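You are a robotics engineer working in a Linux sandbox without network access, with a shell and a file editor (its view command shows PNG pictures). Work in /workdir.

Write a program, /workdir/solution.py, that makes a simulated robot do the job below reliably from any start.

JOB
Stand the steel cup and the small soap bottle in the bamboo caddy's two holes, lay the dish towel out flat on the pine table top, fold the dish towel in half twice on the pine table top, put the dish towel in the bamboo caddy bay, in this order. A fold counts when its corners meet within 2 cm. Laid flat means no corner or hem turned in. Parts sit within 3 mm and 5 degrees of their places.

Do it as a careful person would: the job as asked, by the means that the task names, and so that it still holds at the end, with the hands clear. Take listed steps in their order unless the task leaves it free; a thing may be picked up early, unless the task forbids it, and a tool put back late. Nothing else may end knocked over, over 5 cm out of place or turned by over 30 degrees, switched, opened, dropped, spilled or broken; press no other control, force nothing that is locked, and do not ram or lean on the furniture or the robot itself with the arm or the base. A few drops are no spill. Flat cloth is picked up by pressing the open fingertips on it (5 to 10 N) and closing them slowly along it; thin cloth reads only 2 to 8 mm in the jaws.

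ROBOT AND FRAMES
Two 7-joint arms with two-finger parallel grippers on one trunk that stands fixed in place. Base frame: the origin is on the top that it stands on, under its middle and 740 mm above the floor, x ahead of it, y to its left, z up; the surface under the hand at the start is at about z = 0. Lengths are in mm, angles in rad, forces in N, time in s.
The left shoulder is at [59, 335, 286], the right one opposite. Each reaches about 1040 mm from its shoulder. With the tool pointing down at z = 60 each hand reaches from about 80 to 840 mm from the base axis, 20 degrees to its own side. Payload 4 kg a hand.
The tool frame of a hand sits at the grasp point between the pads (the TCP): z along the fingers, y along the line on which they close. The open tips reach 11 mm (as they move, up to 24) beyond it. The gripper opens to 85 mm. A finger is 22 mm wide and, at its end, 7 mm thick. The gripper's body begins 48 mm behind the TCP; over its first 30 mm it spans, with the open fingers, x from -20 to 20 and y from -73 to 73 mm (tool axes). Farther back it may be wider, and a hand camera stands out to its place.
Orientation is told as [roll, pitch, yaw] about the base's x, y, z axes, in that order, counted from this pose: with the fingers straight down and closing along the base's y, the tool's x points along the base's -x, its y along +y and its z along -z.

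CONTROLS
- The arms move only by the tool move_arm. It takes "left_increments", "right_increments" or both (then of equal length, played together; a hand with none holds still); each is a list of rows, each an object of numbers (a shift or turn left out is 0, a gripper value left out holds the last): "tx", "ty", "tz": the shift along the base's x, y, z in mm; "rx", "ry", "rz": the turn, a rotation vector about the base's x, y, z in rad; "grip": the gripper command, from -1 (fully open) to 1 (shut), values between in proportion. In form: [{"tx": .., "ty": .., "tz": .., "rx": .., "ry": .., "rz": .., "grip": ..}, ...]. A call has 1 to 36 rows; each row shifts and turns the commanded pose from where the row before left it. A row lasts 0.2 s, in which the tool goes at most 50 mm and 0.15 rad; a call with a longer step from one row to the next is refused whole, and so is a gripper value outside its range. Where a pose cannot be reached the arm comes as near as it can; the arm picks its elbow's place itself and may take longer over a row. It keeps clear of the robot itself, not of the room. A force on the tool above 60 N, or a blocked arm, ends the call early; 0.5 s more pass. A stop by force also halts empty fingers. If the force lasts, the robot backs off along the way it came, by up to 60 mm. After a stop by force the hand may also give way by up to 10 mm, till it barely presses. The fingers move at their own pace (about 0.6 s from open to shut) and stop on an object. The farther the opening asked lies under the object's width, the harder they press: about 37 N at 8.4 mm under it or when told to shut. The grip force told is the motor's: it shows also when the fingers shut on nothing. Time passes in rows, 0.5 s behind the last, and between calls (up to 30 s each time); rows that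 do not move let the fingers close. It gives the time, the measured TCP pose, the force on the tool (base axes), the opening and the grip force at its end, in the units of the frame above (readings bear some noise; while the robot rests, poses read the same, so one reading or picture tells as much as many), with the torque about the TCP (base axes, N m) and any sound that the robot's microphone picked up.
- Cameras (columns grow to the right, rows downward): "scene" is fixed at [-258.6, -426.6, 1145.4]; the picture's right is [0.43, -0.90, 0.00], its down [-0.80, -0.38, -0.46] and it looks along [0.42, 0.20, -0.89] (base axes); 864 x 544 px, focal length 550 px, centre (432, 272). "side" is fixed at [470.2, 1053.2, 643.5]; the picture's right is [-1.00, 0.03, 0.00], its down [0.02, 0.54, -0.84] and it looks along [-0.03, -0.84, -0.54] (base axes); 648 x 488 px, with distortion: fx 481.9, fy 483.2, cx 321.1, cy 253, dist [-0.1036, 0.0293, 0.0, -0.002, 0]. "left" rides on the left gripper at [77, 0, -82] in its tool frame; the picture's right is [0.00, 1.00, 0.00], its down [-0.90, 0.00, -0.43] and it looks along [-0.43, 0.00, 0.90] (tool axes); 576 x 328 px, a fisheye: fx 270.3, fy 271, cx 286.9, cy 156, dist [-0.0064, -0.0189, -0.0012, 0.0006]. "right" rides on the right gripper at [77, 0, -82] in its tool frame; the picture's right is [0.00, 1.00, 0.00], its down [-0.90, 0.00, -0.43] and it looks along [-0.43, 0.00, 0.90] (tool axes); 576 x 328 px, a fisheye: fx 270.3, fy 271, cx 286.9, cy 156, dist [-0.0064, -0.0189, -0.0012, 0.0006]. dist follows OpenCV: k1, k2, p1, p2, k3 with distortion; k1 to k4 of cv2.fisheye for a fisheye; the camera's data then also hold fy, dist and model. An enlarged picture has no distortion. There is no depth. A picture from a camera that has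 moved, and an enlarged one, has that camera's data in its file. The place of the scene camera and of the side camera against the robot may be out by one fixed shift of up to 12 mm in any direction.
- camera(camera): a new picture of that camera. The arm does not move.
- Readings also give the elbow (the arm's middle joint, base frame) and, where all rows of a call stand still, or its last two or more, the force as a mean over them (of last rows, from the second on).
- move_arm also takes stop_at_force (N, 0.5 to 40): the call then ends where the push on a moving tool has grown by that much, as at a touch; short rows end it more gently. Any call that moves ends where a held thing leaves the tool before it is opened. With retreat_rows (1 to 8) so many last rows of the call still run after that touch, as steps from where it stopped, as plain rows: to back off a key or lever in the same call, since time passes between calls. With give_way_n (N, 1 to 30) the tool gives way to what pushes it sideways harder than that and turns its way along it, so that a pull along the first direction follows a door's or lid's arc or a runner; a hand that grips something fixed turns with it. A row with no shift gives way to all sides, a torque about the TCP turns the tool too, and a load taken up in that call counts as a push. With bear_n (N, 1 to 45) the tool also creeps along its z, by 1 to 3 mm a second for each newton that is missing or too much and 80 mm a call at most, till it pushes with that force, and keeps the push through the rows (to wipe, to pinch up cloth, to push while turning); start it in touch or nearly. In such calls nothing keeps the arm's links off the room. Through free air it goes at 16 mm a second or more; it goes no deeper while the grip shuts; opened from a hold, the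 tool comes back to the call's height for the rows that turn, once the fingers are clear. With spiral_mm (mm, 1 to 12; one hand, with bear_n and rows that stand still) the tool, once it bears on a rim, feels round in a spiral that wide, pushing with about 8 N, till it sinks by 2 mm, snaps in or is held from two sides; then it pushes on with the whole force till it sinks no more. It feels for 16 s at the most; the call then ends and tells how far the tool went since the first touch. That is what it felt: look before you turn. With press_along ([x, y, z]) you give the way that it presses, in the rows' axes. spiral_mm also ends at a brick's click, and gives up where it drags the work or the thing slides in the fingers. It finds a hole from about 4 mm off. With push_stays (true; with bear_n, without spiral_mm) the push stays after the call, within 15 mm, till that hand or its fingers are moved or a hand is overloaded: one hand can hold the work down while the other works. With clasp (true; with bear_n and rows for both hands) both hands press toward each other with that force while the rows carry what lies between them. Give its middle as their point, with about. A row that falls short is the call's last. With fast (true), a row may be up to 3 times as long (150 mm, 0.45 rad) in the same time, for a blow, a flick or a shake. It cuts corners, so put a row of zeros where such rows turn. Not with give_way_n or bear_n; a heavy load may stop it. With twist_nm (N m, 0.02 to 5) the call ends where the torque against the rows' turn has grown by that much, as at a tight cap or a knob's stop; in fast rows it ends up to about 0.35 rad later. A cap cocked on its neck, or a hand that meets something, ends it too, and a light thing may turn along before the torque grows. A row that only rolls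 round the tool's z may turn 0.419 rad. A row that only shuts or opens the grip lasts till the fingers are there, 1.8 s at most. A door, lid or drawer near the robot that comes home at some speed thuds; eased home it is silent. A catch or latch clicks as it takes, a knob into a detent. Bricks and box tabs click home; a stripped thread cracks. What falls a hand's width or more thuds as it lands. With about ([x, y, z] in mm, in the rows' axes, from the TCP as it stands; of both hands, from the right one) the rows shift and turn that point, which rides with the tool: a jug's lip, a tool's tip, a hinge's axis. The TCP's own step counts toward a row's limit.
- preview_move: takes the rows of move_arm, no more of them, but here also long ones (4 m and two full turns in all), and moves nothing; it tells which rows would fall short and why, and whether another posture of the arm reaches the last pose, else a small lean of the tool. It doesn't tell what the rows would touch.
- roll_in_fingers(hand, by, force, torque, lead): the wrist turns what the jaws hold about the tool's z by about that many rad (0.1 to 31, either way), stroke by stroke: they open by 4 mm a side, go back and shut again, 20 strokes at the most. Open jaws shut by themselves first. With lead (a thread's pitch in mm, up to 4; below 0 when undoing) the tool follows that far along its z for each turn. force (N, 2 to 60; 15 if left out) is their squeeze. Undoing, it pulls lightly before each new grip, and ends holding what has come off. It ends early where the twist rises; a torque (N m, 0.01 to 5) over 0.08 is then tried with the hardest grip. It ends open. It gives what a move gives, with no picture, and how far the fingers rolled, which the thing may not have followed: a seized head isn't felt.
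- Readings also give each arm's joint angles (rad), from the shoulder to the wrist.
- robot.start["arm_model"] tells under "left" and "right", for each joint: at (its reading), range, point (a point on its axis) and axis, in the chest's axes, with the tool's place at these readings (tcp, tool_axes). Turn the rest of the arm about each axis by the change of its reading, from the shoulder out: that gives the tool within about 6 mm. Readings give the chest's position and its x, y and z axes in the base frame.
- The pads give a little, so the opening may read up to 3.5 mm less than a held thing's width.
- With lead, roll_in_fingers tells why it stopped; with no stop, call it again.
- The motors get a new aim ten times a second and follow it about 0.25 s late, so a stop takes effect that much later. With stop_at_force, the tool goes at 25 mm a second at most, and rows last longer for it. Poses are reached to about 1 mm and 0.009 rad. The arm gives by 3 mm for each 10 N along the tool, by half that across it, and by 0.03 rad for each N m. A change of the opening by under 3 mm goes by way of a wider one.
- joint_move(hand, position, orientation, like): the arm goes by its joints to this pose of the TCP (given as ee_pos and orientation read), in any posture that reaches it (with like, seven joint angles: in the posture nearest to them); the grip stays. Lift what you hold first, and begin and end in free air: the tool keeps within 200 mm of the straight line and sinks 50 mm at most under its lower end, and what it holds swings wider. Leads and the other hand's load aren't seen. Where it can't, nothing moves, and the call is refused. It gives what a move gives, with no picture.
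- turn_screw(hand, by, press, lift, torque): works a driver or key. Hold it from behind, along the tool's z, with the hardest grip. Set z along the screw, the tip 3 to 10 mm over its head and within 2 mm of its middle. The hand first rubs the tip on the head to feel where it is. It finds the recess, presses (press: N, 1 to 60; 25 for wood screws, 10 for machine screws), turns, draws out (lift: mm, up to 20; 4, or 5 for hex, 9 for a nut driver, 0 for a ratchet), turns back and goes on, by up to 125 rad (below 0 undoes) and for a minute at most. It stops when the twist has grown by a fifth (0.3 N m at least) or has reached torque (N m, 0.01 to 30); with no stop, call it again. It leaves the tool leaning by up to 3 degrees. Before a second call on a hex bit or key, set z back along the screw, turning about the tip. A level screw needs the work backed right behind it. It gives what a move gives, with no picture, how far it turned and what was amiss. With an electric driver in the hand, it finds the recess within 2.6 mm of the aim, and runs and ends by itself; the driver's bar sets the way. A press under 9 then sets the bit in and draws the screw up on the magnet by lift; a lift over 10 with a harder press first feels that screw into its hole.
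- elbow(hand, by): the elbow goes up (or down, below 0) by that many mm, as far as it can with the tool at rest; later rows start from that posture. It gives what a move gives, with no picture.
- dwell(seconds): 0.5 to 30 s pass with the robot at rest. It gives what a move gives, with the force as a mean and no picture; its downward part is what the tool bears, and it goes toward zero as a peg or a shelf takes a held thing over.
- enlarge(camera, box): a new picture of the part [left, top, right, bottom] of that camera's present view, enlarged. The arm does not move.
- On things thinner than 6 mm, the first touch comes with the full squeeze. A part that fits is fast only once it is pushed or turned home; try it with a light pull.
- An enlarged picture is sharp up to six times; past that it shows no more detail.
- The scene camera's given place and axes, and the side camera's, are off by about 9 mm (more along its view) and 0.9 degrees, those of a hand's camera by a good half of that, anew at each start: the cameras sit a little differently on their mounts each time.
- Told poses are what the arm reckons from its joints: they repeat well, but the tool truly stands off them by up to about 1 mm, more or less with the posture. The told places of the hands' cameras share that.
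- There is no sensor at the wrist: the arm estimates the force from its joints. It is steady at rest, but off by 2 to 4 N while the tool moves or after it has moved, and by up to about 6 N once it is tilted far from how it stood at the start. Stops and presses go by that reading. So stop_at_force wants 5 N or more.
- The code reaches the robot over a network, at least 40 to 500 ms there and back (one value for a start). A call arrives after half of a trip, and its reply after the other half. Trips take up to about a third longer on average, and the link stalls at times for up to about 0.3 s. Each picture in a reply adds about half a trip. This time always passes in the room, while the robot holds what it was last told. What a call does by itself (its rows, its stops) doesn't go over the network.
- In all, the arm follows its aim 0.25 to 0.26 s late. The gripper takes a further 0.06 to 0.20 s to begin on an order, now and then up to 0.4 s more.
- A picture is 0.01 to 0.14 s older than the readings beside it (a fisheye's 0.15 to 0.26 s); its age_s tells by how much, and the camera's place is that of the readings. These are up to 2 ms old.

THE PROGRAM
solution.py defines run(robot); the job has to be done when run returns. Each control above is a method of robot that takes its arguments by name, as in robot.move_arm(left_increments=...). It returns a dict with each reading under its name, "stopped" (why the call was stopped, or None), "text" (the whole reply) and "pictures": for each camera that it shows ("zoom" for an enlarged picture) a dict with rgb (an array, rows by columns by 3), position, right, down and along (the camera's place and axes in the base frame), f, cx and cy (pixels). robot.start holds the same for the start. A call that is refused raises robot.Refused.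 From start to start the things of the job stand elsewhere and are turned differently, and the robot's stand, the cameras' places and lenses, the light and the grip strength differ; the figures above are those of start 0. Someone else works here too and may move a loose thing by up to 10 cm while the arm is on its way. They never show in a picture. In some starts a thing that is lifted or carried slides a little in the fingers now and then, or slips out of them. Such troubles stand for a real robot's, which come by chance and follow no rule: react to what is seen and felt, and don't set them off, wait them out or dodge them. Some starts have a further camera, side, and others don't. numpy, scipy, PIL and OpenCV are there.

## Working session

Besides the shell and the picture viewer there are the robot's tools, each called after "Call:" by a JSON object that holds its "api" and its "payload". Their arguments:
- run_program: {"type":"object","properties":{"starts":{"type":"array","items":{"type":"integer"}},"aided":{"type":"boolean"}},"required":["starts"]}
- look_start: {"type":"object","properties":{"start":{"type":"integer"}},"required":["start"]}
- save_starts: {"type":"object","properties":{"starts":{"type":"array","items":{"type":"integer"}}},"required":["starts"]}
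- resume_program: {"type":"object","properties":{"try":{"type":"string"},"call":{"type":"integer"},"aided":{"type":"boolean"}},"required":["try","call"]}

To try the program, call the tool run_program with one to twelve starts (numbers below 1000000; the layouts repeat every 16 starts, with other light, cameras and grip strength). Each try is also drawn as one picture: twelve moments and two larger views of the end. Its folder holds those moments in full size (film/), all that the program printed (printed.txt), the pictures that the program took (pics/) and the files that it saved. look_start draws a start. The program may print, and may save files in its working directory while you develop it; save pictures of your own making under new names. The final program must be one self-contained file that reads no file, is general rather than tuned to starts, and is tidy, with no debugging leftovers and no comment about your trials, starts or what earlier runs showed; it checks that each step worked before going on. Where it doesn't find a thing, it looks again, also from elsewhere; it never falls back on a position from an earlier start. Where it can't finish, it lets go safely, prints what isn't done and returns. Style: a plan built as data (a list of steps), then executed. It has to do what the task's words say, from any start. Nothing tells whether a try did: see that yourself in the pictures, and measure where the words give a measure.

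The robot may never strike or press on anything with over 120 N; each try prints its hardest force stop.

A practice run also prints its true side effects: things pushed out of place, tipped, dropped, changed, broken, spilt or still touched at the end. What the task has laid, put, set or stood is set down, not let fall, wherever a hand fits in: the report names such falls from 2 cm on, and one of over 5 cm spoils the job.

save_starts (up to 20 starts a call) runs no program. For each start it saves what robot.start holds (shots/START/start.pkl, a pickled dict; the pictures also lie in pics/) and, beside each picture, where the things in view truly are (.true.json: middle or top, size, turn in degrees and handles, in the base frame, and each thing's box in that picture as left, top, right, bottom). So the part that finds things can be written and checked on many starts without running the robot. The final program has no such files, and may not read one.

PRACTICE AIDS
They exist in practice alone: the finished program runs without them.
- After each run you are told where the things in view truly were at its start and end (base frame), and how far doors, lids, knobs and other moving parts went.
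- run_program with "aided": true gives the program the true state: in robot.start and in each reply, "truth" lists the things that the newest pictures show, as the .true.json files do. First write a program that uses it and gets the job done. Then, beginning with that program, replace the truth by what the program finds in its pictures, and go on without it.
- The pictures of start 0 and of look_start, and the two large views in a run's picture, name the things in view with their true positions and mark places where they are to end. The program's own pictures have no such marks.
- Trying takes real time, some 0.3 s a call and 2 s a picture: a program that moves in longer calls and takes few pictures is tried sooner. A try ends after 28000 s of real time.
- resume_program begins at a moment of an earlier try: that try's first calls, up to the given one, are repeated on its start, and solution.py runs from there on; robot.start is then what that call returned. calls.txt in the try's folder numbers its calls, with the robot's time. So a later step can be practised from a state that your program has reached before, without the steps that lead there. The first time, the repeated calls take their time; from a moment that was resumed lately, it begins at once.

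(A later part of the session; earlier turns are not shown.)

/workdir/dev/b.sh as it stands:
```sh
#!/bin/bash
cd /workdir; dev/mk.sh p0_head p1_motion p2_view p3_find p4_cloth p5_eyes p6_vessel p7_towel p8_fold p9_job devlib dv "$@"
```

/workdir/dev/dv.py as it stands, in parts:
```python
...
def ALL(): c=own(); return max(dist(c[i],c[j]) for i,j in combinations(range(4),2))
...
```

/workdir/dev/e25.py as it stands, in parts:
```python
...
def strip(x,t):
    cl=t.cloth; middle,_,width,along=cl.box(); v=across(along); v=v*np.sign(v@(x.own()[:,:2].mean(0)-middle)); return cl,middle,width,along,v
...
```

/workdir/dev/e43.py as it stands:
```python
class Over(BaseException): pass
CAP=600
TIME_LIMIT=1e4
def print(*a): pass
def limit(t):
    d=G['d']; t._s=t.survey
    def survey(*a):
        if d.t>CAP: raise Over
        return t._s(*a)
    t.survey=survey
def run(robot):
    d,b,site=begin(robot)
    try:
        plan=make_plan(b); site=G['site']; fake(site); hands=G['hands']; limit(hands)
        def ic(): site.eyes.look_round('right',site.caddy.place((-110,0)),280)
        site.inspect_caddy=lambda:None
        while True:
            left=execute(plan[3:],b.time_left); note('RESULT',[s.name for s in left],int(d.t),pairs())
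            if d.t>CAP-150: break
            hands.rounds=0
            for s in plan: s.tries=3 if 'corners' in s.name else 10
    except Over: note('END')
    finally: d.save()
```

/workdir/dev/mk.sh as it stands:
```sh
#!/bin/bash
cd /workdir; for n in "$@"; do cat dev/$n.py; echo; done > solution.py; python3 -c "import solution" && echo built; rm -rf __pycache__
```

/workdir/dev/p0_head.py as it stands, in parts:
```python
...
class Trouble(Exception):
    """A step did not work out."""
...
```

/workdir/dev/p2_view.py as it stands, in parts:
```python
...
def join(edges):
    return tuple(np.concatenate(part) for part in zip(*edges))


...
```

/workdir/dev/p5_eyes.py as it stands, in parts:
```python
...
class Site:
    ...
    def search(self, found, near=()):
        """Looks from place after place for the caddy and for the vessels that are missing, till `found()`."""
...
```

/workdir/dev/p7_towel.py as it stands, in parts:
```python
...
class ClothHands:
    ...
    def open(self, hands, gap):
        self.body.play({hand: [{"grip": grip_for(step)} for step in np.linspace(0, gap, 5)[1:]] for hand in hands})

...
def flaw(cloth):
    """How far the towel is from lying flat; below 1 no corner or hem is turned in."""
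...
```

Call:
{"api": "run_program", "payload": {"starts": [320,321,322,324,325,327,329,331,332,333,334,335], "aided": true}}

```text
start 320: the program crashed; ended at 0 s after 0 calls; force stops 0; side effects: none; picture: runs/055_start320/film.png
truly, at the start (base frame, mm): steel brush cup middle [531.0, -520.0, 43.0], turned -88.0 degrees; small soap bottle middle [174.0, -535.0, 59.0], turned -99.0 degrees; dish towel middle [457.0, 392.0, 24.0], its own corners [[326.0, 427.0, 3.0], [436.0, 393.0, 2.0], [599.0, 332.0, 15.0], [430.0, 287.0, 1.0]], 24% lying open; pine table top top [348.0, -25.0, 0.0], turned -90.0 degrees; bamboo caddy bay top [444.0, -345.0, 6.0], turned -90.0 degrees; bamboo caddy middle [408.0, -345.0, 20.0], turned -90.0 degrees
truly, at the end (base frame, mm): steel brush cup middle [531.0, -520.0, 43.0], turned -88.0 degrees; small soap bottle middle [174.0, -535.0, 59.0], turned -99.0 degrees; dish towel middle [457.0, 392.0, 24.0], its own corners [[326.0, 427.0, 3.0], [436.0, 393.0, 2.0], [599.0, 332.0, 15.0], [430.0, 287.0, 1.0]], 24% lying open; pine table top top [348.0, -25.0, 0.0], turned -90.0 degrees; bamboo caddy bay top [444.0, -345.0, 6.0], turned -90.0 degrees; bamboo caddy middle [408.0, -345.0, 20.0], turned -90.0 degrees
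Traceback (most recent call last):
  File "solution.py", line 2363, in run
    left=execute(plan[3:],b.time_left); note('RESULT',[s.name for s in left],int(d.t),pairs())
  File "solution.py", line 2270, in execute
    on_step(step)  # dev
    ~~~~~~~^^^^^^
  File "solution.py", line 2321, in on_step
    def on_step(step): note('STEP',step.name,int(G['d'].t))
                       ~~~~^^^^^^^^^^^^^^^^^^^^^^^^^^^^^^^^
  File "solution.py", line 2318, in note
    with open('notes.txt','a') as f: print(*a,file=f)
                                     ~~~~~^^^^^^^^^^^
TypeError: print() got an unexpected keyword argument 'file'

start 321: the program crashed; ended at 0 s after 0 calls; force stops 0; side effects: none; picture: runs/055_start321/film.png
truly, at the start (base frame, mm): steel brush cup middle [255.0, -636.0, 43.0], turned -173.0 degrees; small soap bottle middle [391.0, -652.0, 59.0], turned 114.0 degrees; dish towel middle [516.0, 309.0, 19.0], its own corners [[417.0, 399.0, 6.0], [515.0, 321.0, 1.0], [626.0, 209.0, 2.0], [508.0, 268.0, 6.0]], 24% lying open; pine table top top [348.0, -125.0, 0.0], turned -90.0 degrees; bamboo caddy bay top [444.0, -445.0, 6.0], turned -90.0 degrees; bamboo caddy middle [408.0, -445.0, 20.0], turned -90.0 degrees
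truly, at the end (base frame, mm): steel brush cup middle [255.0, -636.0, 43.0], turned -173.0 degrees; small soap bottle middle [391.0, -652.0, 59.0], turned 114.0 degrees; dish towel middle [516.0, 309.0, 19.0], its own corners [[417.0, 399.0, 6.0], [515.0, 321.0, 1.0], [626.0, 209.0, 2.0], [508.0, 268.0, 6.0]], 24% lying open; pine table top top [348.0, -125.0, 0.0], turned -90.0 degrees; bamboo caddy bay top [444.0, -445.0, 6.0], turned -90.0 degrees; bamboo caddy middle [408.0, -445.0, 20.0], turned -90.0 degrees
Traceback (most recent call last):
  File "solution.py", line 2363, in run
    left=execute(plan[3:],b.time_left); note('RESULT',[s.name for s in left],int(d.t),pairs())
  File "solution.py", line 2270, in execute
    on_step(step)  # dev
    ~~~~~~~^^^^^^
  File "solution.py", line 2321, in on_step
    def on_step(step): note('STEP',step.name,int(G['d'].t))
                       ~~~~^^^^^^^^^^^^^^^^^^^^^^^^^^^^^^^^
  File "solution.py", line 2318, in note
    with open('notes.txt','a') as f: print(*a,file=f)
                                     ~~~~~^^^^^^^^^^^
TypeError: print() got an unexpected keyword argument 'file'

start 322: the program crashed; ended at 0 s after 0 calls; force stops 0; side effects: none; picture: runs/055_start322/film.png
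truly, at the start (base frame, mm): steel brush cup middle [405.0, -625.0, 43.0], turned -160.0 degrees; small soap bottle middle [73.0, -646.0, 59.0], turned 32.0 degrees; dish towel middle [489.0, 345.0, 28.0], its own corners [[371.0, 369.0, 2.0], [468.0, 346.0, 1.0], [609.0, 317.0, 2.0], [500.0, 234.0, 1.0]], 20% lying open; pine table top top [348.0, -125.0, 0.0], turned -90.0 degrees; bamboo caddy bay top [444.0, -445.0, 6.0], turned -90.0 degrees; bamboo caddy middle [408.0, -445.0, 20.0], turned -90.0 degrees
truly, at the end (base frame, mm): steel brush cup middle [405.0, -625.0, 43.0], turned -160.0 degrees; small soap bottle middle [73.0, -646.0, 59.0], turned 32.0 degrees; dish towel middle [489.0, 345.0, 28.0], its own corners [[371.0, 369.0, 2.0], [468.0, 346.0, 1.0], [609.0, 317.0, 2.0], [500.0, 234.0, 1.0]], 20% lying open; pine table top top [348.0, -125.0, 0.0], turned -90.0 degrees; bamboo caddy bay top [444.0, -445.0, 6.0], turned -90.0 degrees; bamboo caddy middle [408.0, -445.0, 20.0], turned -90.0 degrees
Traceback (most recent call last):
  File "solution.py", line 2363, in run
    left=execute(plan[3:],b.time_left); note('RESULT',[s.name for s in left],int(d.t),pairs())
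  File "solution.py", line 2270, in execute
    on_step(step)  # dev
    ~~~~~~~^^^^^^
  File "solution.py", line 2321, in on_step
    def on_step(step): note('STEP',step.name,int(G['d'].t))
                       ~~~~^^^^^^^^^^^^^^^^^^^^^^^^^^^^^^^^
  File "solution.py", line 2318, in note
    with open('notes.txt','a') as f: print(*a,file=f)
                                     ~~~~~^^^^^^^^^^^
TypeError: print() got an unexpected keyword argument 'file'

start 324: the program crashed; ended at 0 s after 0 calls; force stops 0; side effects: none; picture: runs/055_start324/film.png
truly, at the start (base frame, mm): steel brush cup middle [207.0, -421.0, 43.0], turned 118.0 degrees; small soap bottle middle [376.0, -436.0, 59.0], turned 106.0 degrees; dish towel middle [361.0, 504.0, 26.0], its own corners [[234.0, 499.0, 4.0], [341.0, 495.0, 1.0], [491.0, 505.0, 13.0], [338.0, 408.0, 1.0]], 24% lying open; pine table top top [298.0, 75.0, 0.0], turned -90.0 degrees; bamboo caddy bay top [394.0, -245.0, 6.0], turned -90.0 degrees; bamboo caddy middle [358.0, -245.0, 20.0], turned -90.0 degrees
truly, at the end (base frame, mm): steel brush cup middle [207.0, -421.0, 43.0], turned 118.0 degrees; small soap bottle middle [376.0, -436.0, 59.0], turned 106.0 degrees; dish towel middle [361.0, 504.0, 26.0], its own corners [[234.0, 499.0, 4.0], [341.0, 495.0, 1.0], [491.0, 505.0, 13.0], [338.0, 408.0, 1.0]], 24% lying open; pine table top top [298.0, 75.0, 0.0], turned -90.0 degrees; bamboo caddy bay top [394.0, -245.0, 6.0], turned -90.0 degrees; bamboo caddy middle [358.0, -245.0, 20.0], turned -90.0 degrees
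Traceback (most recent call last):
  File "solution.py", line 2363, in run
    left=execute(plan[3:],b.time_left); note('RESULT',[s.name for s in left],int(d.t),pairs())
  File "solution.py", line 2270, in execute
    on_step(step)  # dev
    ~~~~~~~^^^^^^
  File "solution.py", line 2321, in on_step
    def on_step(step): note('STEP',step.name,int(G['d'].t))
                       ~~~~^^^^^^^^^^^^^^^^^^^^^^^^^^^^^^^^
  File "solution.py", line 2318, in note
    with open('notes.txt','a') as f: print(*a,file=f)
                                     ~~~~~^^^^^^^^^^^
TypeError: print() got an unexpected keyword argument 'file'

start 325: the program crashed; ended at 0 s after 0 calls; force stops 0; side effects: none; picture: runs/055_start325/film.png
truly, at the start (base frame, mm): steel brush cup middle [511.0, -624.0, 43.0], turned -83.0 degrees; small soap bottle middle [326.0, -639.0, 59.0], turned 171.0 degrees; dish towel middle [491.0, 305.0, 20.0], its own corners [[368.0, 355.0, 2.0], [486.0, 304.0, 1.0], [605.0, 238.0, 3.0], [468.0, 216.0, 1.0]], 22% lying open; pine table top top [348.0, -125.0, 0.0], turned -90.0 degrees; bamboo caddy bay top [444.0, -445.0, 6.0], turned -90.0 degrees; bamboo caddy middle [408.0, -445.0, 20.0], turned -90.0 degrees
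truly, at the end (base frame, mm): steel brush cup middle [511.0, -624.0, 43.0], turned -83.0 degrees; small soap bottle middle [326.0, -639.0, 59.0], turned 171.0 degrees; dish towel middle [491.0, 305.0, 20.0], its own corners [[368.0, 355.0, 2.0], [486.0, 304.0, 1.0], [605.0, 238.0, 3.0], [468.0, 216.0, 1.0]], 22% lying open; pine table top top [348.0, -125.0, 0.0], turned -90.0 degrees; bamboo caddy bay top [444.0, -445.0, 6.0], turned -90.0 degrees; bamboo caddy middle [408.0, -445.0, 20.0], turned -90.0 degrees
Traceback (most recent call last):
  File "solution.py", line 2363, in run
    left=execute(plan[3:],b.time_left); note('RESULT',[s.name for s in left],int(d.t),pairs())
  File "solution.py", line 2270, in execute
    on_step(step)  # dev
    ~~~~~~~^^^^^^
  File "solution.py", line 2321, in on_step
    def on_step(step): note('STEP',step.name,int(G['d'].t))
                       ~~~~^^^^^^^^^^^^^^^^^^^^^^^^^^^^^^^^
  File "solution.py", line 2318, in note
    with open('notes.txt','a') as f: print(*a,file=f)
                                     ~~~~~^^^^^^^^^^^
TypeError: print() got an unexpected keyword argument 'file'

start 327: the program crashed; ended at 0 s after 0 calls; force stops 0; side effects: none; picture: runs/055_start327/film.png
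truly, at the start (base frame, mm): steel brush cup middle [27.0, -491.0, 43.0], turned 131.0 degrees; small soap bottle middle [339.0, -553.0, 59.0], turned -56.0 degrees; dish towel middle [340.0, 351.0, 18.0], its own corners [[250.0, 429.0, 4.0], [339.0, 354.0, 1.0], [435.0, 242.0, 2.0], [289.0, 250.0, 1.0]], 22% lying open; pine table top top [248.0, -25.0, 0.0], turned -90.0 degrees; bamboo caddy bay top [344.0, -345.0, 6.0], turned -90.0 degrees; bamboo caddy middle [308.0, -345.0, 20.0], turned -90.0 degrees
truly, at the end (base frame, mm): steel brush cup middle [27.0, -491.0, 43.0], turned 131.0 degrees; small soap bottle middle [339.0, -553.0, 59.0], turned -56.0 degrees; dish towel middle [340.0, 351.0, 18.0], its own corners [[250.0, 429.0, 4.0], [339.0, 354.0, 1.0], [435.0, 242.0, 2.0], [289.0, 250.0, 1.0]], 22% lying open; pine table top top [248.0, -25.0, 0.0], turned -90.0 degrees; bamboo caddy bay top [344.0, -345.0, 6.0], turned -90.0 degrees; bamboo caddy middle [308.0, -345.0, 20.0], turned -90.0 degrees
Traceback (most recent call last):
  File "solution.py", line 2363, in run
    left=execute(plan[3:],b.time_left); note('RESULT',[s.name for s in left],int(d.t),pairs())
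  File "solution.py", line 2270, in execute
    on_step(step)  # dev
    ~~~~~~~^^^^^^
  File "solution.py", line 2321, in on_step
    def on_step(step): note('STEP',step.name,int(G['d'].t))
                       ~~~~^^^^^^^^^^^^^^^^^^^^^^^^^^^^^^^^
  File "solution.py", line 2318, in note
    with open('notes.txt','a') as f: print(*a,file=f)
                                     ~~~~~^^^^^^^^^^^
TypeError: print() got an unexpected keyword argument 'file'

start 329: the program crashed; ended at 0 s after 0 calls; force stops 0; side effects: none; picture: runs/055_start329/film.png
truly, at the start (base frame, mm): steel brush cup middle [116.0, -709.0, 43.0], turned 132.0 degrees; small soap bottle middle [87.0, -630.0, 59.0], turned -88.0 degrees; dish towel middle [354.0, 263.0, 22.0], its own corners [[267.0, 357.0, 4.0], [348.0, 280.0, 1.0], [461.0, 167.0, 1.0], [325.0, 212.0, 1.0]], 22% lying open; pine table top top [298.0, -175.0, 0.0], turned -90.0 degrees; bamboo caddy bay top [394.0, -495.0, 6.0], turned -90.0 degrees; bamboo caddy middle [358.0, -495.0, 20.0], turned -90.0 degrees
truly, at the end (base frame, mm): steel brush cup middle [116.0, -709.0, 43.0], turned 132.0 degrees; small soap bottle middle [87.0, -630.0, 59.0], turned -88.0 degrees; dish towel middle [354.0, 263.0, 22.0], its own corners [[267.0, 357.0, 4.0], [348.0, 280.0, 1.0], [461.0, 167.0, 1.0], [325.0, 212.0, 1.0]], 22% lying open; pine table top top [298.0, -175.0, 0.0], turned -90.0 degrees; bamboo caddy bay top [394.0, -495.0, 6.0], turned -90.0 degrees; bamboo caddy middle [358.0, -495.0, 20.0], turned -90.0 degrees
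Traceback (most recent call last):
  File "solution.py", line 2363, in run
    left=execute(plan[3:],b.time_left); note('RESULT',[s.name for s in left],int(d.t),pairs())
  File "solution.py", line 2270, in execute
    on_step(step)  # dev
    ~~~~~~~^^^^^^
  File "solution.py", line 2321, in on_step
    def on_step(step): note('STEP',step.name,int(G['d'].t))
                       ~~~~^^^^^^^^^^^^^^^^^^^^^^^^^^^^^^^^
  File "solution.py", line 2318, in note
    with open('notes.txt','a') as f: print(*a,file=f)
                                     ~~~~~^^^^^^^^^^^
TypeError: print() got an unexpected keyword argument 'file'

start 331: the program crashed; ended at 0 s after 0 calls; force stops 0; side effects: none; picture: runs/055_start331/film.png
truly, at the start (base frame, mm): steel brush cup middle [53.0, -721.0, 43.0], turned 136.0 degrees; small soap bottle middle [68.0, -603.0, 59.0], turned -151.0 degrees; dish towel middle [374.0, 259.0, 18.0], its own corners [[271.0, 342.0, 3.0], [371.0, 271.0, 2.0], [511.0, 176.0, 1.0], [317.0, 121.0, 1.0]], 29% lying open; pine table top top [298.0, -175.0, 0.0], turned -90.0 degrees; bamboo caddy bay top [394.0, -495.0, 6.0], turned -90.0 degrees; bamboo caddy middle [358.0, -495.0, 20.0], turned -90.0 degrees
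truly, at the end (base frame, mm): steel brush cup middle [53.0, -721.0, 43.0], turned 136.0 degrees; small soap bottle middle [68.0, -603.0, 59.0], turned -151.0 degrees; dish towel middle [374.0, 259.0, 18.0], its own corners [[271.0, 342.0, 3.0], [371.0, 271.0, 2.0], [511.0, 176.0, 1.0], [317.0, 121.0, 1.0]], 29% lying open; pine table top top [298.0, -175.0, 0.0], turned -90.0 degrees; bamboo caddy bay top [394.0, -495.0, 6.0], turned -90.0 degrees; bamboo caddy middle [358.0, -495.0, 20.0], turned -90.0 degrees
Traceback (most recent call last):
  File "solution.py", line 2363, in run
    left=execute(plan[3:],b.time_left); note('RESULT',[s.name for s in left],int(d.t),pairs())
  File "solution.py", line 2270, in execute
    on_step(step)  # dev
    ~~~~~~~^^^^^^
  File "solution.py", line 2321, in on_step
    def on_step(step): note('STEP',step.name,int(G['d'].t))
                       ~~~~^^^^^^^^^^^^^^^^^^^^^^^^^^^^^^^^
  File "solution.py", line 2318, in note
    with open('notes.txt','a') as f: print(*a,file=f)
                                     ~~~~~^^^^^^^^^^^
TypeError: print() got an unexpected keyword argument 'file'

start 332: the program crashed; ended at 0 s after 0 calls; force stops 0; side effects: none; picture: runs/055_start332/film.png
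truly, at the start (base frame, mm): steel brush cup middle [400.0, -443.0, 43.0], turned -71.0 degrees; small soap bottle middle [196.0, -406.0, 59.0], turned 54.0 degrees; dish towel middle [541.0, 448.0, 26.0], its own corners [[407.0, 469.0, 5.0], [528.0, 453.0, 1.0], [681.0, 418.0, 2.0], [549.0, 363.0, 1.0]], 21% lying open; pine table top top [348.0, 75.0, 0.0], turned -90.0 degrees; bamboo caddy bay top [444.0, -245.0, 6.0], turned -90.0 degrees; bamboo caddy middle [408.0, -245.0, 20.0], turned -90.0 degrees
truly, at the end (base frame, mm): steel brush cup middle [400.0, -443.0, 43.0], turned -71.0 degrees; small soap bottle middle [196.0, -406.0, 59.0], turned 54.0 degrees; dish towel middle [541.0, 448.0, 26.0], its own corners [[407.0, 469.0, 5.0], [528.0, 453.0, 1.0], [681.0, 418.0, 2.0], [549.0, 363.0, 1.0]], 21% lying open; pine table top top [348.0, 75.0, 0.0], turned -90.0 degrees; bamboo caddy bay top [444.0, -245.0, 6.0], turned -90.0 degrees; bamboo caddy middle [408.0, -245.0, 20.0], turned -90.0 degrees
Traceback (most recent call last):
  File "solution.py", line 2363, in run
    left=execute(plan[3:],b.time_left); note('RESULT',[s.name for s in left],int(d.t),pairs())
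  File "solution.py", line 2270, in execute
    on_step(step)  # dev
    ~~~~~~~^^^^^^
  File "solution.py", line 2321, in on_step
    def on_step(step): note('STEP',step.name,int(G['d'].t))
                       ~~~~^^^^^^^^^^^^^^^^^^^^^^^^^^^^^^^^
  File "solution.py", line 2318, in note
    with open('notes.txt','a') as f: print(*a,file=f)
                                     ~~~~~^^^^^^^^^^^
TypeError: print() got an unexpected keyword argument 'file'

start 333: the program crashed; ended at 0 s after 0 calls; force stops 0; side effects: none; picture: runs/055_start333/film.png
truly, at the start (base frame, mm): steel brush cup middle [180.0, -670.0, 43.0], turned 61.0 degrees; small soap bottle middle [11.0, -613.0, 59.0], turned 10.0 degrees; dish towel middle [433.0, 198.0, 19.0], its own corners [[332.0, 275.0, 1.0], [429.0, 205.0, 1.0], [572.0, 125.0, 1.0], [436.0, 136.0, 1.0]], 25% lying open; pine table top top [298.0, -175.0, 0.0], turned -90.0 degrees; bamboo caddy bay top [394.0, -495.0, 6.0], turned -90.0 degrees; bamboo caddy middle [358.0, -495.0, 20.0], turned -90.0 degrees
truly, at the end (base frame, mm): steel brush cup middle [180.0, -670.0, 43.0], turned 61.0 degrees; small soap bottle middle [11.0, -613.0, 59.0], turned 10.0 degrees; dish towel middle [433.0, 198.0, 19.0], its own corners [[332.0, 275.0, 1.0], [429.0, 205.0, 1.0], [572.0, 125.0, 1.0], [436.0, 136.0, 1.0]], 25% lying open; pine table top top [298.0, -175.0, 0.0], turned -90.0 degrees; bamboo caddy bay top [394.0, -495.0, 6.0], turned -90.0 degrees; bamboo caddy middle [358.0, -495.0, 20.0], turned -90.0 degrees
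Traceback (most recent call last):
  File "solution.py", line 2363, in run
    left=execute(plan[3:],b.time_left); note('RESULT',[s.name for s in left],int(d.t),pairs())
  File "solution.py", line 2270, in execute
    on_step(step)  # dev
    ~~~~~~~^^^^^^
  File "solution.py", line 2321, in on_step
    def on_step(step): note('STEP',step.name,int(G['d'].t))
                       ~~~~^^^^^^^^^^^^^^^^^^^^^^^^^^^^^^^^
  File "solution.py", line 2318, in note
    with open('notes.txt','a') as f: print(*a,file=f)
                                     ~~~~~^^^^^^^^^^^
TypeError: print() got an unexpected keyword argument 'file'

start 334: the program crashed; ended at 0 s after 0 calls; force stops 0; side effects: none; picture: runs/055_start334/film.png
truly, at the start (base frame, mm): steel brush cup middle [190.0, -455.0, 43.0], turned -100.0 degrees; small soap bottle middle [418.0, -464.0, 59.0], turned -103.0 degrees; dish towel middle [415.0, 440.0, 26.0], its own corners [[283.0, 442.0, 3.0], [406.0, 467.0, 1.0], [548.0, 437.0, 4.0], [418.0, 376.0, 4.0]], 20% lying open; pine table top top [348.0, 25.0, 0.0], turned -90.0 degrees; bamboo caddy bay top [444.0, -295.0, 6.0], turned -90.0 degrees; bamboo caddy middle [408.0, -295.0, 20.0], turned -90.0 degrees
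truly, at the end (base frame, mm): steel brush cup middle [190.0, -455.0, 43.0], turned -100.0 degrees; small soap bottle middle [418.0, -464.0, 59.0], turned -103.0 degrees; dish towel middle [415.0, 440.0, 26.0], its own corners [[283.0, 442.0, 3.0], [406.0, 467.0, 1.0], [548.0, 437.0, 4.0], [418.0, 376.0, 4.0]], 20% lying open; pine table top top [348.0, 25.0, 0.0], turned -90.0 degrees; bamboo caddy bay top [444.0, -295.0, 6.0], turned -90.0 degrees; bamboo caddy middle [408.0, -295.0, 20.0], turned -90.0 degrees
Traceback (most recent call last):
  File "solution.py", line 2363, in run
    left=execute(plan[3:],b.time_left); note('RESULT',[s.name for s in left],int(d.t),pairs())
  File "solution.py", line 2270, in execute
    on_step(step)  # dev
    ~~~~~~~^^^^^^
  File "solution.py", line 2321, in on_step
    def on_step(step): note('STEP',step.name,int(G['d'].t))
                       ~~~~^^^^^^^^^^^^^^^^^^^^^^^^^^^^^^^^
  File "solution.py", line 2318, in note
    with open('notes.txt','a') as f: print(*a,file=f)
                                     ~~~~~^^^^^^^^^^^
TypeError: print() got an unexpected keyword argument 'file'

start 335: the program crashed; ended at 0 s after 0 calls; force stops 0; side effects: none; picture: runs/055_start335/film.png
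truly, at the start (base frame, mm): steel brush cup middle [182.0, -513.0, 43.0], turned 127.0 degrees; small soap bottle middle [444.0, -543.0, 59.0], turned 71.0 degrees; dish towel middle [414.0, 397.0, 24.0], its own corners [[281.0, 395.0, 4.0], [380.0, 393.0, 1.0], [564.0, 409.0, 1.0], [423.0, 323.0, 1.0]], 21% lying open; pine table top top [348.0, -25.0, 0.0], turned -90.0 degrees; bamboo caddy bay top [444.0, -345.0, 6.0], turned -90.0 degrees; bamboo caddy middle [408.0, -345.0, 20.0], turned -90.0 degrees
truly, at the end (base frame, mm): steel brush cup middle [182.0, -513.0, 43.0], turned 127.0 degrees; small soap bottle middle [444.0, -543.0, 59.0], turned 71.0 degrees; dish towel middle [414.0, 397.0, 24.0], its own corners [[281.0, 395.0, 4.0], [380.0, 393.0, 1.0], [564.0, 409.0, 1.0], [423.0, 323.0, 1.0]], 21% lying open; pine table top top [348.0, -25.0, 0.0], turned -90.0 degrees; bamboo caddy bay top [444.0, -345.0, 6.0], turned -90.0 degrees; bamboo caddy middle [408.0, -345.0, 20.0], turned -90.0 degrees
Traceback (most recent call last):
  File "solution.py", line 2363, in run
    left=execute(plan[3:],b.time_left); note('RESULT',[s.name for s in left],int(d.t),pairs())
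  File "solution.py", line 2270, in execute
    on_step(step)  # dev
    ~~~~~~~^^^^^^
  File "solution.py", line 2321, in on_step
    def on_step(step): note('STEP',step.name,int(G['d'].t))
                       ~~~~^^^^^^^^^^^^^^^^^^^^^^^^^^^^^^^^
  File "solution.py", line 2318, in note
    with open('notes.txt','a') as f: print(*a,file=f)
                                     ~~~~~^^^^^^^^^^^
TypeError: print() got an unexpected keyword argument 'file'
```

```bash
cd /workdir && sed -i 's/^def print(\*a): pass/_print=print\ndef print(*a,**k):\n    if k: _print(*a,**k)/' dev/e43.py && sed 's/^CAP=600/CAP=14/' dev/e43.py > dev/e43s.py && dev/b.sh e43s
```

```text
built
```

Call:
{"api": "run_program", "payload": {"starts": [320], "aided": true}}

```text
start 320: the program ran to its end; ended at 45 s after 18 calls; force stops 0; side effects: none; picture: runs/056_start320/film.png
truly, at the start (base frame, mm): steel brush cup middle [531.0, -520.0, 43.0], turned -88.0 degrees; small soap bottle middle [174.0, -535.0, 59.0], turned -99.0 degrees; dish towel middle [457.0, 392.0, 24.0], its own corners [[326.0, 427.0, 3.0], [436.0, 393.0, 2.0], [599.0, 332.0, 15.0], [430.0, 287.0, 1.0]], 24% lying open; pine table top top [348.0, -25.0, 0.0], turned -90.0 degrees; bamboo caddy bay top [444.0, -345.0, 6.0], turned -90.0 degrees; bamboo caddy middle [408.0, -345.0, 20.0], turned -90.0 degrees
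truly, at the end (base frame, mm): steel brush cup middle [531.0, -520.0, 43.0], turned -88.0 degrees; small soap bottle middle [174.0, -535.0, 59.0], turned -99.0 degrees; dish towel middle [466.0, 165.0, 8.0], its own corners [[293.0, 284.0, 1.0], [435.0, 370.0, 1.0], [657.0, 135.0, 5.0], [481.0, -77.0, 1.0]], 69% lying open; pine table top top [348.0, -25.0, 0.0], turned -90.0 degrees; bamboo caddy bay top [444.0, -345.0, 6.0], turned -90.0 degrees; bamboo caddy middle [408.0, -345.0, 20.0], turned -90.0 degrees
```

```bash
cd /workdir && cat runs/056_start320/notes.txt; dev/b.sh e43
```

```text
STEP lay the towel out flat 0
== spread #1 @4 5 326 427 3|436 393 2|599 332 15|430 287 1 o 0.24 top 73 P 115 175 ALL 289 A0.24 box[285. 156.]
pull right [479. -39.]  114.0
take right [438. 319.] 1.3 0.25 [-2.  3.]
gap [2.5]
END
built
```

Call:
{"api": "run_program", "payload": {"starts": [320,321,322,324,325,327,329,331,332,333,334,335], "aided": true}}

```text
start 320: the program ran to its end; ended at 608 s after 256 calls; force stops 0; side effects: none; picture: runs/057_start320/film.png
truly, at the start (base frame, mm): steel brush cup middle [531.0, -520.0, 43.0], turned -88.0 degrees; small soap bottle middle [174.0, -535.0, 59.0], turned -99.0 degrees; dish towel middle [457.0, 392.0, 24.0], its own corners [[326.0, 427.0, 3.0], [436.0, 393.0, 2.0], [599.0, 332.0, 15.0], [430.0, 287.0, 1.0]], 24% lying open; pine table top top [348.0, -25.0, 0.0], turned -90.0 degrees; bamboo caddy bay top [444.0, -345.0, 6.0], turned -90.0 degrees; bamboo caddy middle [408.0, -345.0, 20.0], turned -90.0 degrees
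truly, at the end (base frame, mm): steel brush cup middle [531.0, -520.0, 43.0], turned -88.0 degrees; small soap bottle middle [174.0, -535.0, 59.0], turned -99.0 degrees; dish towel middle [412.0, 15.0, 5.0], its own corners [[345.0, 216.0, 6.0], [455.0, 176.0, 1.0], [569.0, -172.0, 1.0], [340.0, -174.0, 19.0]], 68% lying open; pine table top top [348.0, -25.0, 0.0], turned -90.0 degrees; bamboo caddy bay top [444.0, -345.0, 6.0], turned -90.0 degrees; bamboo caddy middle [408.0, -345.0, 20.0], turned -90.0 degrees

start 321: the program ran to its end; ended at 622 s after 294 calls; force stops 0; side effects: none; picture: runs/057_start321/film.png
truly, at the start (base frame, mm): steel brush cup middle [255.0, -636.0, 43.0], turned -173.0 degrees; small soap bottle middle [391.0, -652.0, 59.0], turned 114.0 degrees; dish towel middle [516.0, 309.0, 19.0], its own corners [[417.0, 399.0, 6.0], [515.0, 321.0, 1.0], [626.0, 209.0, 2.0], [508.0, 268.0, 6.0]], 24% lying open; pine table top top [348.0, -125.0, 0.0], turned -90.0 degrees; bamboo caddy bay top [444.0, -445.0, 6.0], turned -90.0 degrees; bamboo caddy middle [408.0, -445.0, 20.0], turned -90.0 degrees
truly, at the end (base frame, mm): steel brush cup middle [255.0, -636.0, 43.0], turned -173.0 degrees; small soap bottle middle [391.0, -652.0, 59.0], turned 114.0 degrees; dish towel middle [482.0, 16.0, 1.0], its own corners [[344.0, -199.0, 1.0], [640.0, -182.0, 1.0], [613.0, 230.0, 1.0], [322.0, 212.0, 9.0]], 100% lying open; pine table top top [348.0, -125.0, 0.0], turned -90.0 degrees; bamboo caddy bay top [445.0, -445.0, 6.0], turned -90.0 degrees; bamboo caddy middle [408.0, -445.0, 20.0], turned -90.0 degrees

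start 322: the program ran to its end; ended at 644 s after 291 calls; force stops 0; side effects: none; picture: runs/057_start322/film.png
truly, at the start (base frame, mm): steel brush cup middle [405.0, -625.0, 43.0], turned -160.0 degrees; small soap bottle middle [73.0, -646.0, 59.0], turned 32.0 degrees; dish towel middle [489.0, 345.0, 28.0], its own corners [[371.0, 369.0, 2.0], [468.0, 346.0, 1.0], [609.0, 317.0, 2.0], [500.0, 234.0, 1.0]], 20% lying open; pine table top top [348.0, -125.0, 0.0], turned -90.0 degrees; bamboo caddy bay top [444.0, -445.0, 6.0], turned -90.0 degrees; bamboo caddy middle [408.0, -445.0, 20.0], turned -90.0 degrees
truly, at the end (base frame, mm): steel brush cup middle [405.0, -625.0, 43.0], turned -160.0 degrees; small soap bottle middle [73.0, -646.0, 59.0], turned 32.0 degrees; dish towel middle [463.0, 3.0, 1.0], its own corners [[304.0, -195.0, 1.0], [597.0, -202.0, 1.0], [615.0, 204.0, 8.0], [346.0, 201.0, 23.0]], 98% lying open; pine table top top [348.0, -125.0, 0.0], turned -90.0 degrees; bamboo caddy bay top [445.0, -445.0, 6.0], turned -90.0 degrees; bamboo caddy middle [408.0, -445.0, 20.0], turned -90.0 degrees

start 324: the program ran to its end; ended at 601 s after 248 calls; force stops 0; side effects: none; picture: runs/057_start324/film.png
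truly, at the start (base frame, mm): steel brush cup middle [207.0, -421.0, 43.0], turned 118.0 degrees; small soap bottle middle [376.0, -436.0, 59.0], turned 106.0 degrees; dish towel middle [361.0, 504.0, 26.0], its own corners [[234.0, 499.0, 4.0], [341.0, 495.0, 1.0], [491.0, 505.0, 13.0], [338.0, 408.0, 1.0]], 24% lying open; pine table top top [298.0, 75.0, 0.0], turned -90.0 degrees; bamboo caddy bay top [394.0, -245.0, 6.0], turned -90.0 degrees; bamboo caddy middle [358.0, -245.0, 20.0], turned -90.0 degrees
truly, at the end (base frame, mm): steel brush cup middle [207.0, -421.0, 43.0], turned 118.0 degrees; small soap bottle middle [376.0, -436.0, 59.0], turned 106.0 degrees; dish towel middle [422.0, 103.0, 2.0], its own corners [[288.0, 319.0, 1.0], [578.0, 301.0, 1.0], [553.0, -115.0, 4.0], [266.0, -85.0, 6.0]], 98% lying open; pine table top top [298.0, 75.0, 0.0], turned -90.0 degrees; bamboo caddy bay top [394.0, -245.0, 6.0], turned -90.0 degrees; bamboo caddy middle [358.0, -245.0, 20.0], turned -90.0 degrees

start 325: the program ran to its end; ended at 638 s after 250 calls; force stops 0; side effects: none; picture: runs/057_start325/film.png
truly, at the start (base frame, mm): steel brush cup middle [511.0, -624.0, 43.0], turned -83.0 degrees; small soap bottle middle [326.0, -639.0, 59.0], turned 171.0 degrees; dish towel middle [491.0, 305.0, 20.0], its own corners [[368.0, 355.0, 2.0], [486.0, 304.0, 1.0], [605.0, 238.0, 3.0], [468.0, 216.0, 1.0]], 22% lying open; pine table top top [348.0, -125.0, 0.0], turned -90.0 degrees; bamboo caddy bay top [444.0, -445.0, 6.0], turned -90.0 degrees; bamboo caddy middle [408.0, -445.0, 20.0], turned -90.0 degrees
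truly, at the end (base frame, mm): steel brush cup middle [511.0, -624.0, 43.0], turned -83.0 degrees; small soap bottle middle [326.0, -639.0, 59.0], turned 171.0 degrees; dish towel middle [449.0, 2.0, 4.0], its own corners [[308.0, -147.0, 1.0], [515.0, -108.0, 1.0], [585.0, 206.0, 1.0], [303.0, 158.0, 4.0]], 74% lying open; pine table top top [348.0, -125.0, 0.0], turned -90.0 degrees; bamboo caddy bay top [444.0, -445.0, 6.0], turned -90.0 degrees; bamboo caddy middle [408.0, -445.0, 20.0], turned -90.0 degrees

start 327: the program ran to its end; ended at 623 s after 252 calls; force stops 0; side effects: none; picture: runs/057_start327/film.png
truly, at the start (base frame, mm): steel brush cup middle [27.0, -491.0, 43.0], turned 131.0 degrees; small soap bottle middle [339.0, -553.0, 59.0], turned -56.0 degrees; dish towel middle [340.0, 351.0, 18.0], its own corners [[250.0, 429.0, 4.0], [339.0, 354.0, 1.0], [435.0, 242.0, 2.0], [289.0, 250.0, 1.0]], 22% lying open; pine table top top [248.0, -25.0, 0.0], turned -90.0 degrees; bamboo caddy bay top [344.0, -345.0, 6.0], turned -90.0 degrees; bamboo caddy middle [308.0, -345.0, 20.0], turned -90.0 degrees
truly, at the end (base frame, mm): steel brush cup middle [27.0, -491.0, 43.0], turned 131.0 degrees; small soap bottle middle [339.0, -553.0, 59.0], turned -56.0 degrees; dish towel middle [473.0, 128.0, 3.0], its own corners [[402.0, 230.0, 6.0], [410.0, 222.0, 3.0], [411.0, 225.0, 8.0], [406.0, 231.0, 7.0]], 27% lying open; pine table top top [248.0, -25.0, 0.0], turned -90.0 degrees; bamboo caddy bay top [344.0, -345.0, 6.0], turned -90.0 degrees; bamboo caddy middle [308.0, -345.0, 20.0], turned -90.0 degrees

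start 329: the program ran to its end; ended at 623 s after 260 calls; force stops 0; side effects: none; picture: runs/057_start329/film.png
truly, at the start (base frame, mm): steel brush cup middle [116.0, -709.0, 43.0], turned 132.0 degrees; small soap bottle middle [87.0, -630.0, 59.0], turned -88.0 degrees; dish towel middle [354.0, 263.0, 22.0], its own corners [[267.0, 357.0, 4.0], [348.0, 280.0, 1.0], [461.0, 167.0, 1.0], [325.0, 212.0, 1.0]], 22% lying open; pine table top top [298.0, -175.0, 0.0], turned -90.0 degrees; bamboo caddy bay top [394.0, -495.0, 6.0], turned -90.0 degrees; bamboo caddy middle [358.0, -495.0, 20.0], turned -90.0 degrees
truly, at the end (base frame, mm): steel brush cup middle [116.0, -709.0, 43.0], turned 132.0 degrees; small soap bottle middle [87.0, -630.0, 59.0], turned -88.0 degrees; dish towel middle [445.0, 35.0, 13.0], its own corners [[444.0, -96.0, 1.0], [398.0, -110.0, 11.0], [427.0, 192.0, 23.0], [422.0, 215.0, 24.0]], 30% lying open; pine table top top [298.0, -175.0, 0.0], turned -90.0 degrees; bamboo caddy bay top [394.0, -495.0, 6.0], turned -90.0 degrees

start 331: the program ran to its end; ended at 627 s after 283 calls; force stops 0; side effects: none; picture: runs/057_start331/film.png
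truly, at the start (base frame, mm): steel brush cup middle [53.0, -721.0, 43.0], turned 136.0 degrees; small soap bottle middle [68.0, -603.0, 59.0], turned -151.0 degrees; dish towel middle [374.0, 259.0, 18.0], its own corners [[271.0, 342.0, 3.0], [371.0, 271.0, 2.0], [511.0, 176.0, 1.0], [317.0, 121.0, 1.0]], 29% lying open; pine table top top [298.0, -175.0, 0.0], turned -90.0 degrees; bamboo caddy bay top [394.0, -495.0, 6.0], turned -90.0 degrees; bamboo caddy middle [358.0, -495.0, 20.0], turned -90.0 degrees
truly, at the end (base frame, mm): steel brush cup middle [53.0, -721.0, 43.0], turned 136.0 degrees; small soap bottle middle [68.0, -603.0, 59.0], turned -151.0 degrees; dish towel middle [460.0, 9.0, 2.0], its own corners [[592.0, 228.0, 2.0], [331.0, 185.0, 20.0], [323.0, -204.0, 5.0], [617.0, -187.0, 1.0]], 99% lying open; pine table top top [298.0, -175.0, 0.0], turned -90.0 degrees; bamboo caddy bay top [394.0, -495.0, 6.0], turned -90.0 degrees; bamboo caddy middle [358.0, -495.0, 20.0], turned -90.0 degrees

start 332: the program ran to its end; ended at 475 s after 199 calls; force stops 0; side effects: none; picture: runs/057_start332/film.png
truly, at the start (base frame, mm): steel brush cup middle [400.0, -443.0, 43.0], turned -71.0 degrees; small soap bottle middle [196.0, -406.0, 59.0], turned 54.0 degrees; dish towel middle [541.0, 448.0, 26.0], its own corners [[407.0, 469.0, 5.0], [528.0, 453.0, 1.0], [681.0, 418.0, 2.0], [549.0, 363.0, 1.0]], 21% lying open; pine table top top [348.0, 75.0, 0.0], turned -90.0 degrees; bamboo caddy bay top [444.0, -245.0, 6.0], turned -90.0 degrees; bamboo caddy middle [408.0, -245.0, 20.0], turned -90.0 degrees
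truly, at the end (base frame, mm): steel brush cup middle [400.0, -443.0, 43.0], turned -71.0 degrees; small soap bottle middle [196.0, -406.0, 59.0], turned 54.0 degrees; dish towel middle [436.0, -243.0, 11.0], its own corners [[376.0, -151.0, 27.0], [375.0, -150.0, 23.0], [372.0, -156.0, 22.0], [369.0, -153.0, 10.0]], 25% lying open; pine table top top [348.0, 75.0, 0.0], turned -90.0 degrees; bamboo caddy bay top [444.0, -245.0, 6.0], turned -90.0 degrees; bamboo caddy middle [408.0, -245.0, 20.0], turned -90.0 degrees

start 333: the program ran to its end; ended at 602 s after 264 calls; force stops 0; side effects: none; picture: runs/057_start333/film.png
truly, at the start (base frame, mm): steel brush cup middle [180.0, -670.0, 43.0], turned 61.0 degrees; small soap bottle middle [11.0, -613.0, 59.0], turned 10.0 degrees; dish towel middle [433.0, 198.0, 19.0], its own corners [[332.0, 275.0, 1.0], [429.0, 205.0, 1.0], [572.0, 125.0, 1.0], [436.0, 136.0, 1.0]], 25% lying open; pine table top top [298.0, -175.0, 0.0], turned -90.0 degrees; bamboo caddy bay top [394.0, -495.0, 6.0], turned -90.0 degrees; bamboo caddy middle [358.0, -495.0, 20.0], turned -90.0 degrees
truly, at the end (base frame, mm): steel brush cup middle [180.0, -670.0, 43.0], turned 61.0 degrees; small soap bottle middle [11.0, -613.0, 59.0], turned 10.0 degrees; dish towel middle [441.0, 3.0, 2.0], its own corners [[592.0, 208.0, 1.0], [344.0, 167.0, 18.0], [291.0, -198.0, 13.0], [581.0, -204.0, 1.0]], 98% lying open; pine table top top [298.0, -175.0, 0.0], turned -90.0 degrees; bamboo caddy bay top [394.0, -495.0, 6.0], turned -90.0 degrees; bamboo caddy middle [358.0, -495.0, 20.0], turned -90.0 degrees

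start 334: the program ran to its end; ended at 608 s after 234 calls; force stops 0; side effects: none; picture: runs/057_start334/film.png
truly, at the start (base frame, mm): steel brush cup middle [190.0, -455.0, 43.0], turned -100.0 degrees; small soap bottle middle [418.0, -464.0, 59.0], turned -103.0 degrees; dish towel middle [415.0, 440.0, 26.0], its own corners [[283.0, 442.0, 3.0], [406.0, 467.0, 1.0], [548.0, 437.0, 4.0], [418.0, 376.0, 4.0]], 20% lying open; pine table top top [348.0, 25.0, 0.0], turned -90.0 degrees; bamboo caddy bay top [444.0, -295.0, 6.0], turned -90.0 degrees; bamboo caddy middle [408.0, -295.0, 20.0], turned -90.0 degrees
truly, at the end (base frame, mm): steel brush cup middle [190.0, -455.0, 43.0], turned -100.0 degrees; small soap bottle middle [418.0, -464.0, 59.0], turned -103.0 degrees; dish towel middle [436.0, 33.0, 4.0], its own corners [[368.0, -139.0, 1.0], [591.0, -132.0, 6.0], [554.0, 256.0, 1.0], [311.0, 173.0, 19.0]], 85% lying open; pine table top top [348.0, 25.0, 0.0], turned -90.0 degrees; bamboo caddy bay top [444.0, -295.0, 6.0], turned -90.0 degrees; bamboo caddy middle [408.0, -295.0, 20.0], turned -90.0 degrees

start 335: the program ran to its end; ended at 621 s after 283 calls; force stops 0; side effects: none; picture: runs/057_start335/film.png
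truly, at the start (base frame, mm): steel brush cup middle [182.0, -513.0, 43.0], turned 127.0 degrees; small soap bottle middle [444.0, -543.0, 59.0], turned 71.0 degrees; dish towel middle [414.0, 397.0, 24.0], its own corners [[281.0, 395.0, 4.0], [380.0, 393.0, 1.0], [564.0, 409.0, 1.0], [423.0, 323.0, 1.0]], 21% lying open; pine table top top [348.0, -25.0, 0.0], turned -90.0 degrees; bamboo caddy bay top [444.0, -345.0, 6.0], turned -90.0 degrees; bamboo caddy middle [408.0, -345.0, 20.0], turned -90.0 degrees
truly, at the end (base frame, mm): steel brush cup middle [182.0, -513.0, 43.0], turned 127.0 degrees; small soap bottle middle [444.0, -543.0, 59.0], turned 71.0 degrees; dish towel middle [469.0, 20.0, 1.0], its own corners [[324.0, 230.0, 2.0], [621.0, 223.0, 3.0], [614.0, -189.0, 2.0], [330.0, -183.0, 21.0]], 100% lying open; pine table top top [348.0, -25.0, 0.0], turned -90.0 degrees; bamboo caddy bay top [444.0, -345.0, 6.0], turned -90.0 degrees; bamboo caddy middle [408.0, -345.0, 20.0], turned -90.0 degrees
```

```bash
cd /workdir; cat > tmp/tl.py <<'E'
import sys,glob,re
for run in sys.argv[1:]:
  for f in sorted(glob.glob(f'/workdir/runs/{run}*/notes.txt')):
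    out=[]
    for l in open(f):
        l=l.strip(); w=l.split()
        if l.startswith('== spread'):
            m=re.search(r' A([\d.]+)',l); fl=re.search(r'flaw([\d.]+)',l); out.append(f"{w[2]}:{m[1][1:] if m[1][0]=='0' else m[1]}"+(f"/f{fl[1]}" if fl else ''))
        elif l.startswith('=='):
            m=re.search(r'P (\d+) (\d+) ALL (\d+)',l); mis=re.search(r'mis(\S+)',l)
            out.append(f"[{w[1]}{w[2]} t{w[4]} "+(f"{m[1]},{m[2]}" if w[1]=='strip' else m[3])+(f" m{mis[1]}" if mis else '')+"]")
        elif w[0]=='pull': out.append('Pull'+('peel' if 'peel' in l else '')+('H' if float(w[-1])>300 else ''))
        elif w[0]=='lay': out.append('L'+('p' if w[-1]=='52' else ''))
        elif w[0]=='taut': out[-1]+=w[1]
        elif w[0]=='fetch': out.append('Fetch')
        elif w[0]=='smooth': out.append(f'sm{w[2]}>{w[3]}')
        elif w[0]=='TROUBLE': out.append('!'+l[8:60].replace('Trouble(','')+'!')
        elif w[0]=='RESULT': out.append('\n     '+l+'\n    ')
        elif w[0]=='grip2': out.append('g'+last)
        elif w[0]=='gap': last=l[5:-1]
    print(f.split('/')[-2][-3:],' '.join(out))
E
python tmp/tl.py 057
```

```text
320 #1:.24 Pull #4:.75 L339 #8:.94/f2.7 L348 #12:1.03/f1.7 L343 #16:1.02/f2.1 [strip#20 t307 22,12 m0.62] g5.6 [folded#26 t361 31 m1.28] sm16.0>12 [packet#27 t376 32 m1.28] [strip#27 t376 23,8 minf] #27:.27 Pullpeel #29:.40 L378 #32:.53 Lp341 #36:.64 L332
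321 #1:.24 Pull #3:.50 L373 #7:.59 L347 #11:1.02/f0.8 [strip#15 t238 15,3 m0.79] g6.1 [folded#21 t272 18 m0.64] [packet#21 t272 18 m0.64] [stow#25 t315 20] [packet#25 t315 20 m1.83] [strip#25 t315 8,3 minf] #25:.27 Fetch #27:.42 L251 #30:.41 PullH #32:.34 L254 #36:.78 Lp381 #40:.85/f5.1 L361
322 #1:.19 Pull #3:.67 L317 #8:1.00/f3.5 L347 #12:1.02/f0.9 [strip#16 t231 20,6 m0.31] g4.7 [folded#22 t269 22 m0.88] [packet#22 t269 22 m0.88] [stow#26 t315 25] [packet#26 t315 25 m1.75] [strip#26 t315 7,25 minf] #26:.27 Fetch #28:.41 L293 #31:.89/f5.6 L316 #36:.98/f1.5 [strip#40 t542 19,44 m1.26] #40:.52 Lp344 #43:.88/f4.3 L331
324 #1:.23 Pull #3:.49 L379 #6:.66 L353 #11:.59 PullH #13:.32 PullH #15:.36 Lp379 #19:.52 L332 #24:.88/f6.7 L346 #29:.81/f6.2 L345
325 #1:.22 Pull #3:.37 L331 #7:.53 L343 #11:.74 L286 #16:.87/f5.3 L266 #20:.84/f5.7 L266 #24:.85/f6.7 PullH #26:.33 L360 #29:.46 L285
327 #1:.22 Pull #4:.61 L341 #7:.95/f2.4 L !the left arm would touch something near [511. 192. 1! #10:1.00/f2.6 L345 #14:.96/f2.1 L !the left arm would touch something near [508. 188. 1! #19:1.00/f2.6 L346 #23:.97/f2.6 L !the left arm would touch something near [508. 189. 1! #26:1.00/f2.7 [strip#32 t588 21,9 m0.39] g8.0
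329 #1:.22 Pull #3:.44 L347 #7:.75 L325 #10:.89/f8.8 L347 #14:1.02/f0.9 [strip#18 t341 13,12 m0.54] g4.1 !'the fingers hold but one of the two layers'! [strip#23 t374 13,20 m0.00] g4.4 [folded#29 t416 38 m2.60] sm32.0>16 [packet#30 t443 39 m2.94] [strip#30 t443 9,39 minf] #30:.28 Pullpeel #32:.41 Lp304 #35:.31 Pullpeel #37:.22 PullH
331 #1:.29 Pull #3:.73 L347 #8:.97/f3.5 L346 #12:1.01/f0.7 [strip#16 t272 14,9 m0.31] g3.2 !'the fingers hold but one of the two layers'! [strip#21 t302 14,11 m0.22] g8.8 [folded#27 t336 26 m1.60] sm20.0>16 [packet#28 t357 25 m1.60] [strip#28 t357 10,25 minf] #28:.26 Pullpeel #30:.47 Lp373 #34:.75 L338 #40:1.00/f2.4 L349
332 #1:.21 Pull !the towel is not in the fingers! #3:.22 Pull #5:.50 L376 #8:.80 Lp340 #13:.87/f4.3 L342 #18:1.02/f0.3 [strip#22 t375 6,15 m0.31] g7.7 [folded#28 t413 20 m0.45] [packet#28 t413 20 m0.45] [stow#32 t459 23] sm21.0>14 [stow#33 t474 18] 
     RESULT [] 474 P 4 13 ALL 18
    
333 #1:.24 Pull #3:.57 !the towel is not in the fingers! #6:.60 L345 #10:.83/f5.7 L361 #14:.97/f2.8 L344 #18:1.01/f2.9 L345 #22:.92/f3.2 [strip#26 t466 6,22 m1.19] #26:.51 Lp342 #29:.87/f5.0 L334 #33:.99/f3.9
334 #1:.18 Pull #3:.47 L377 #8:.56 L326 #13:1.01/f1.4 [strip#17 t278 37,5 m1.56] #17:.52 L338 #20:.50 Pull #22:.34 L250 #25:.35 PullpeelH #27:.31 PullpeelH #29:.32 Lp327
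335 #1:.21 Pull #4:.81/f9.8 L335 #8:.73 Lp321 #12:.98/f4.9 L344 #16:1.02/f0.5 [strip#20 t289 13,9 m0.81] g5.6 [folded#26 t324 19 m1.04] sm13.0>9 [packet#27 t339 19 m1.04] [strip#27 t339 9,17 minf] #27:.27 Pullpeel #29:.39 Lp378 #32:.48 L302 #36:.82/f9.2 L311 #40:.92/f3.7 L343
```

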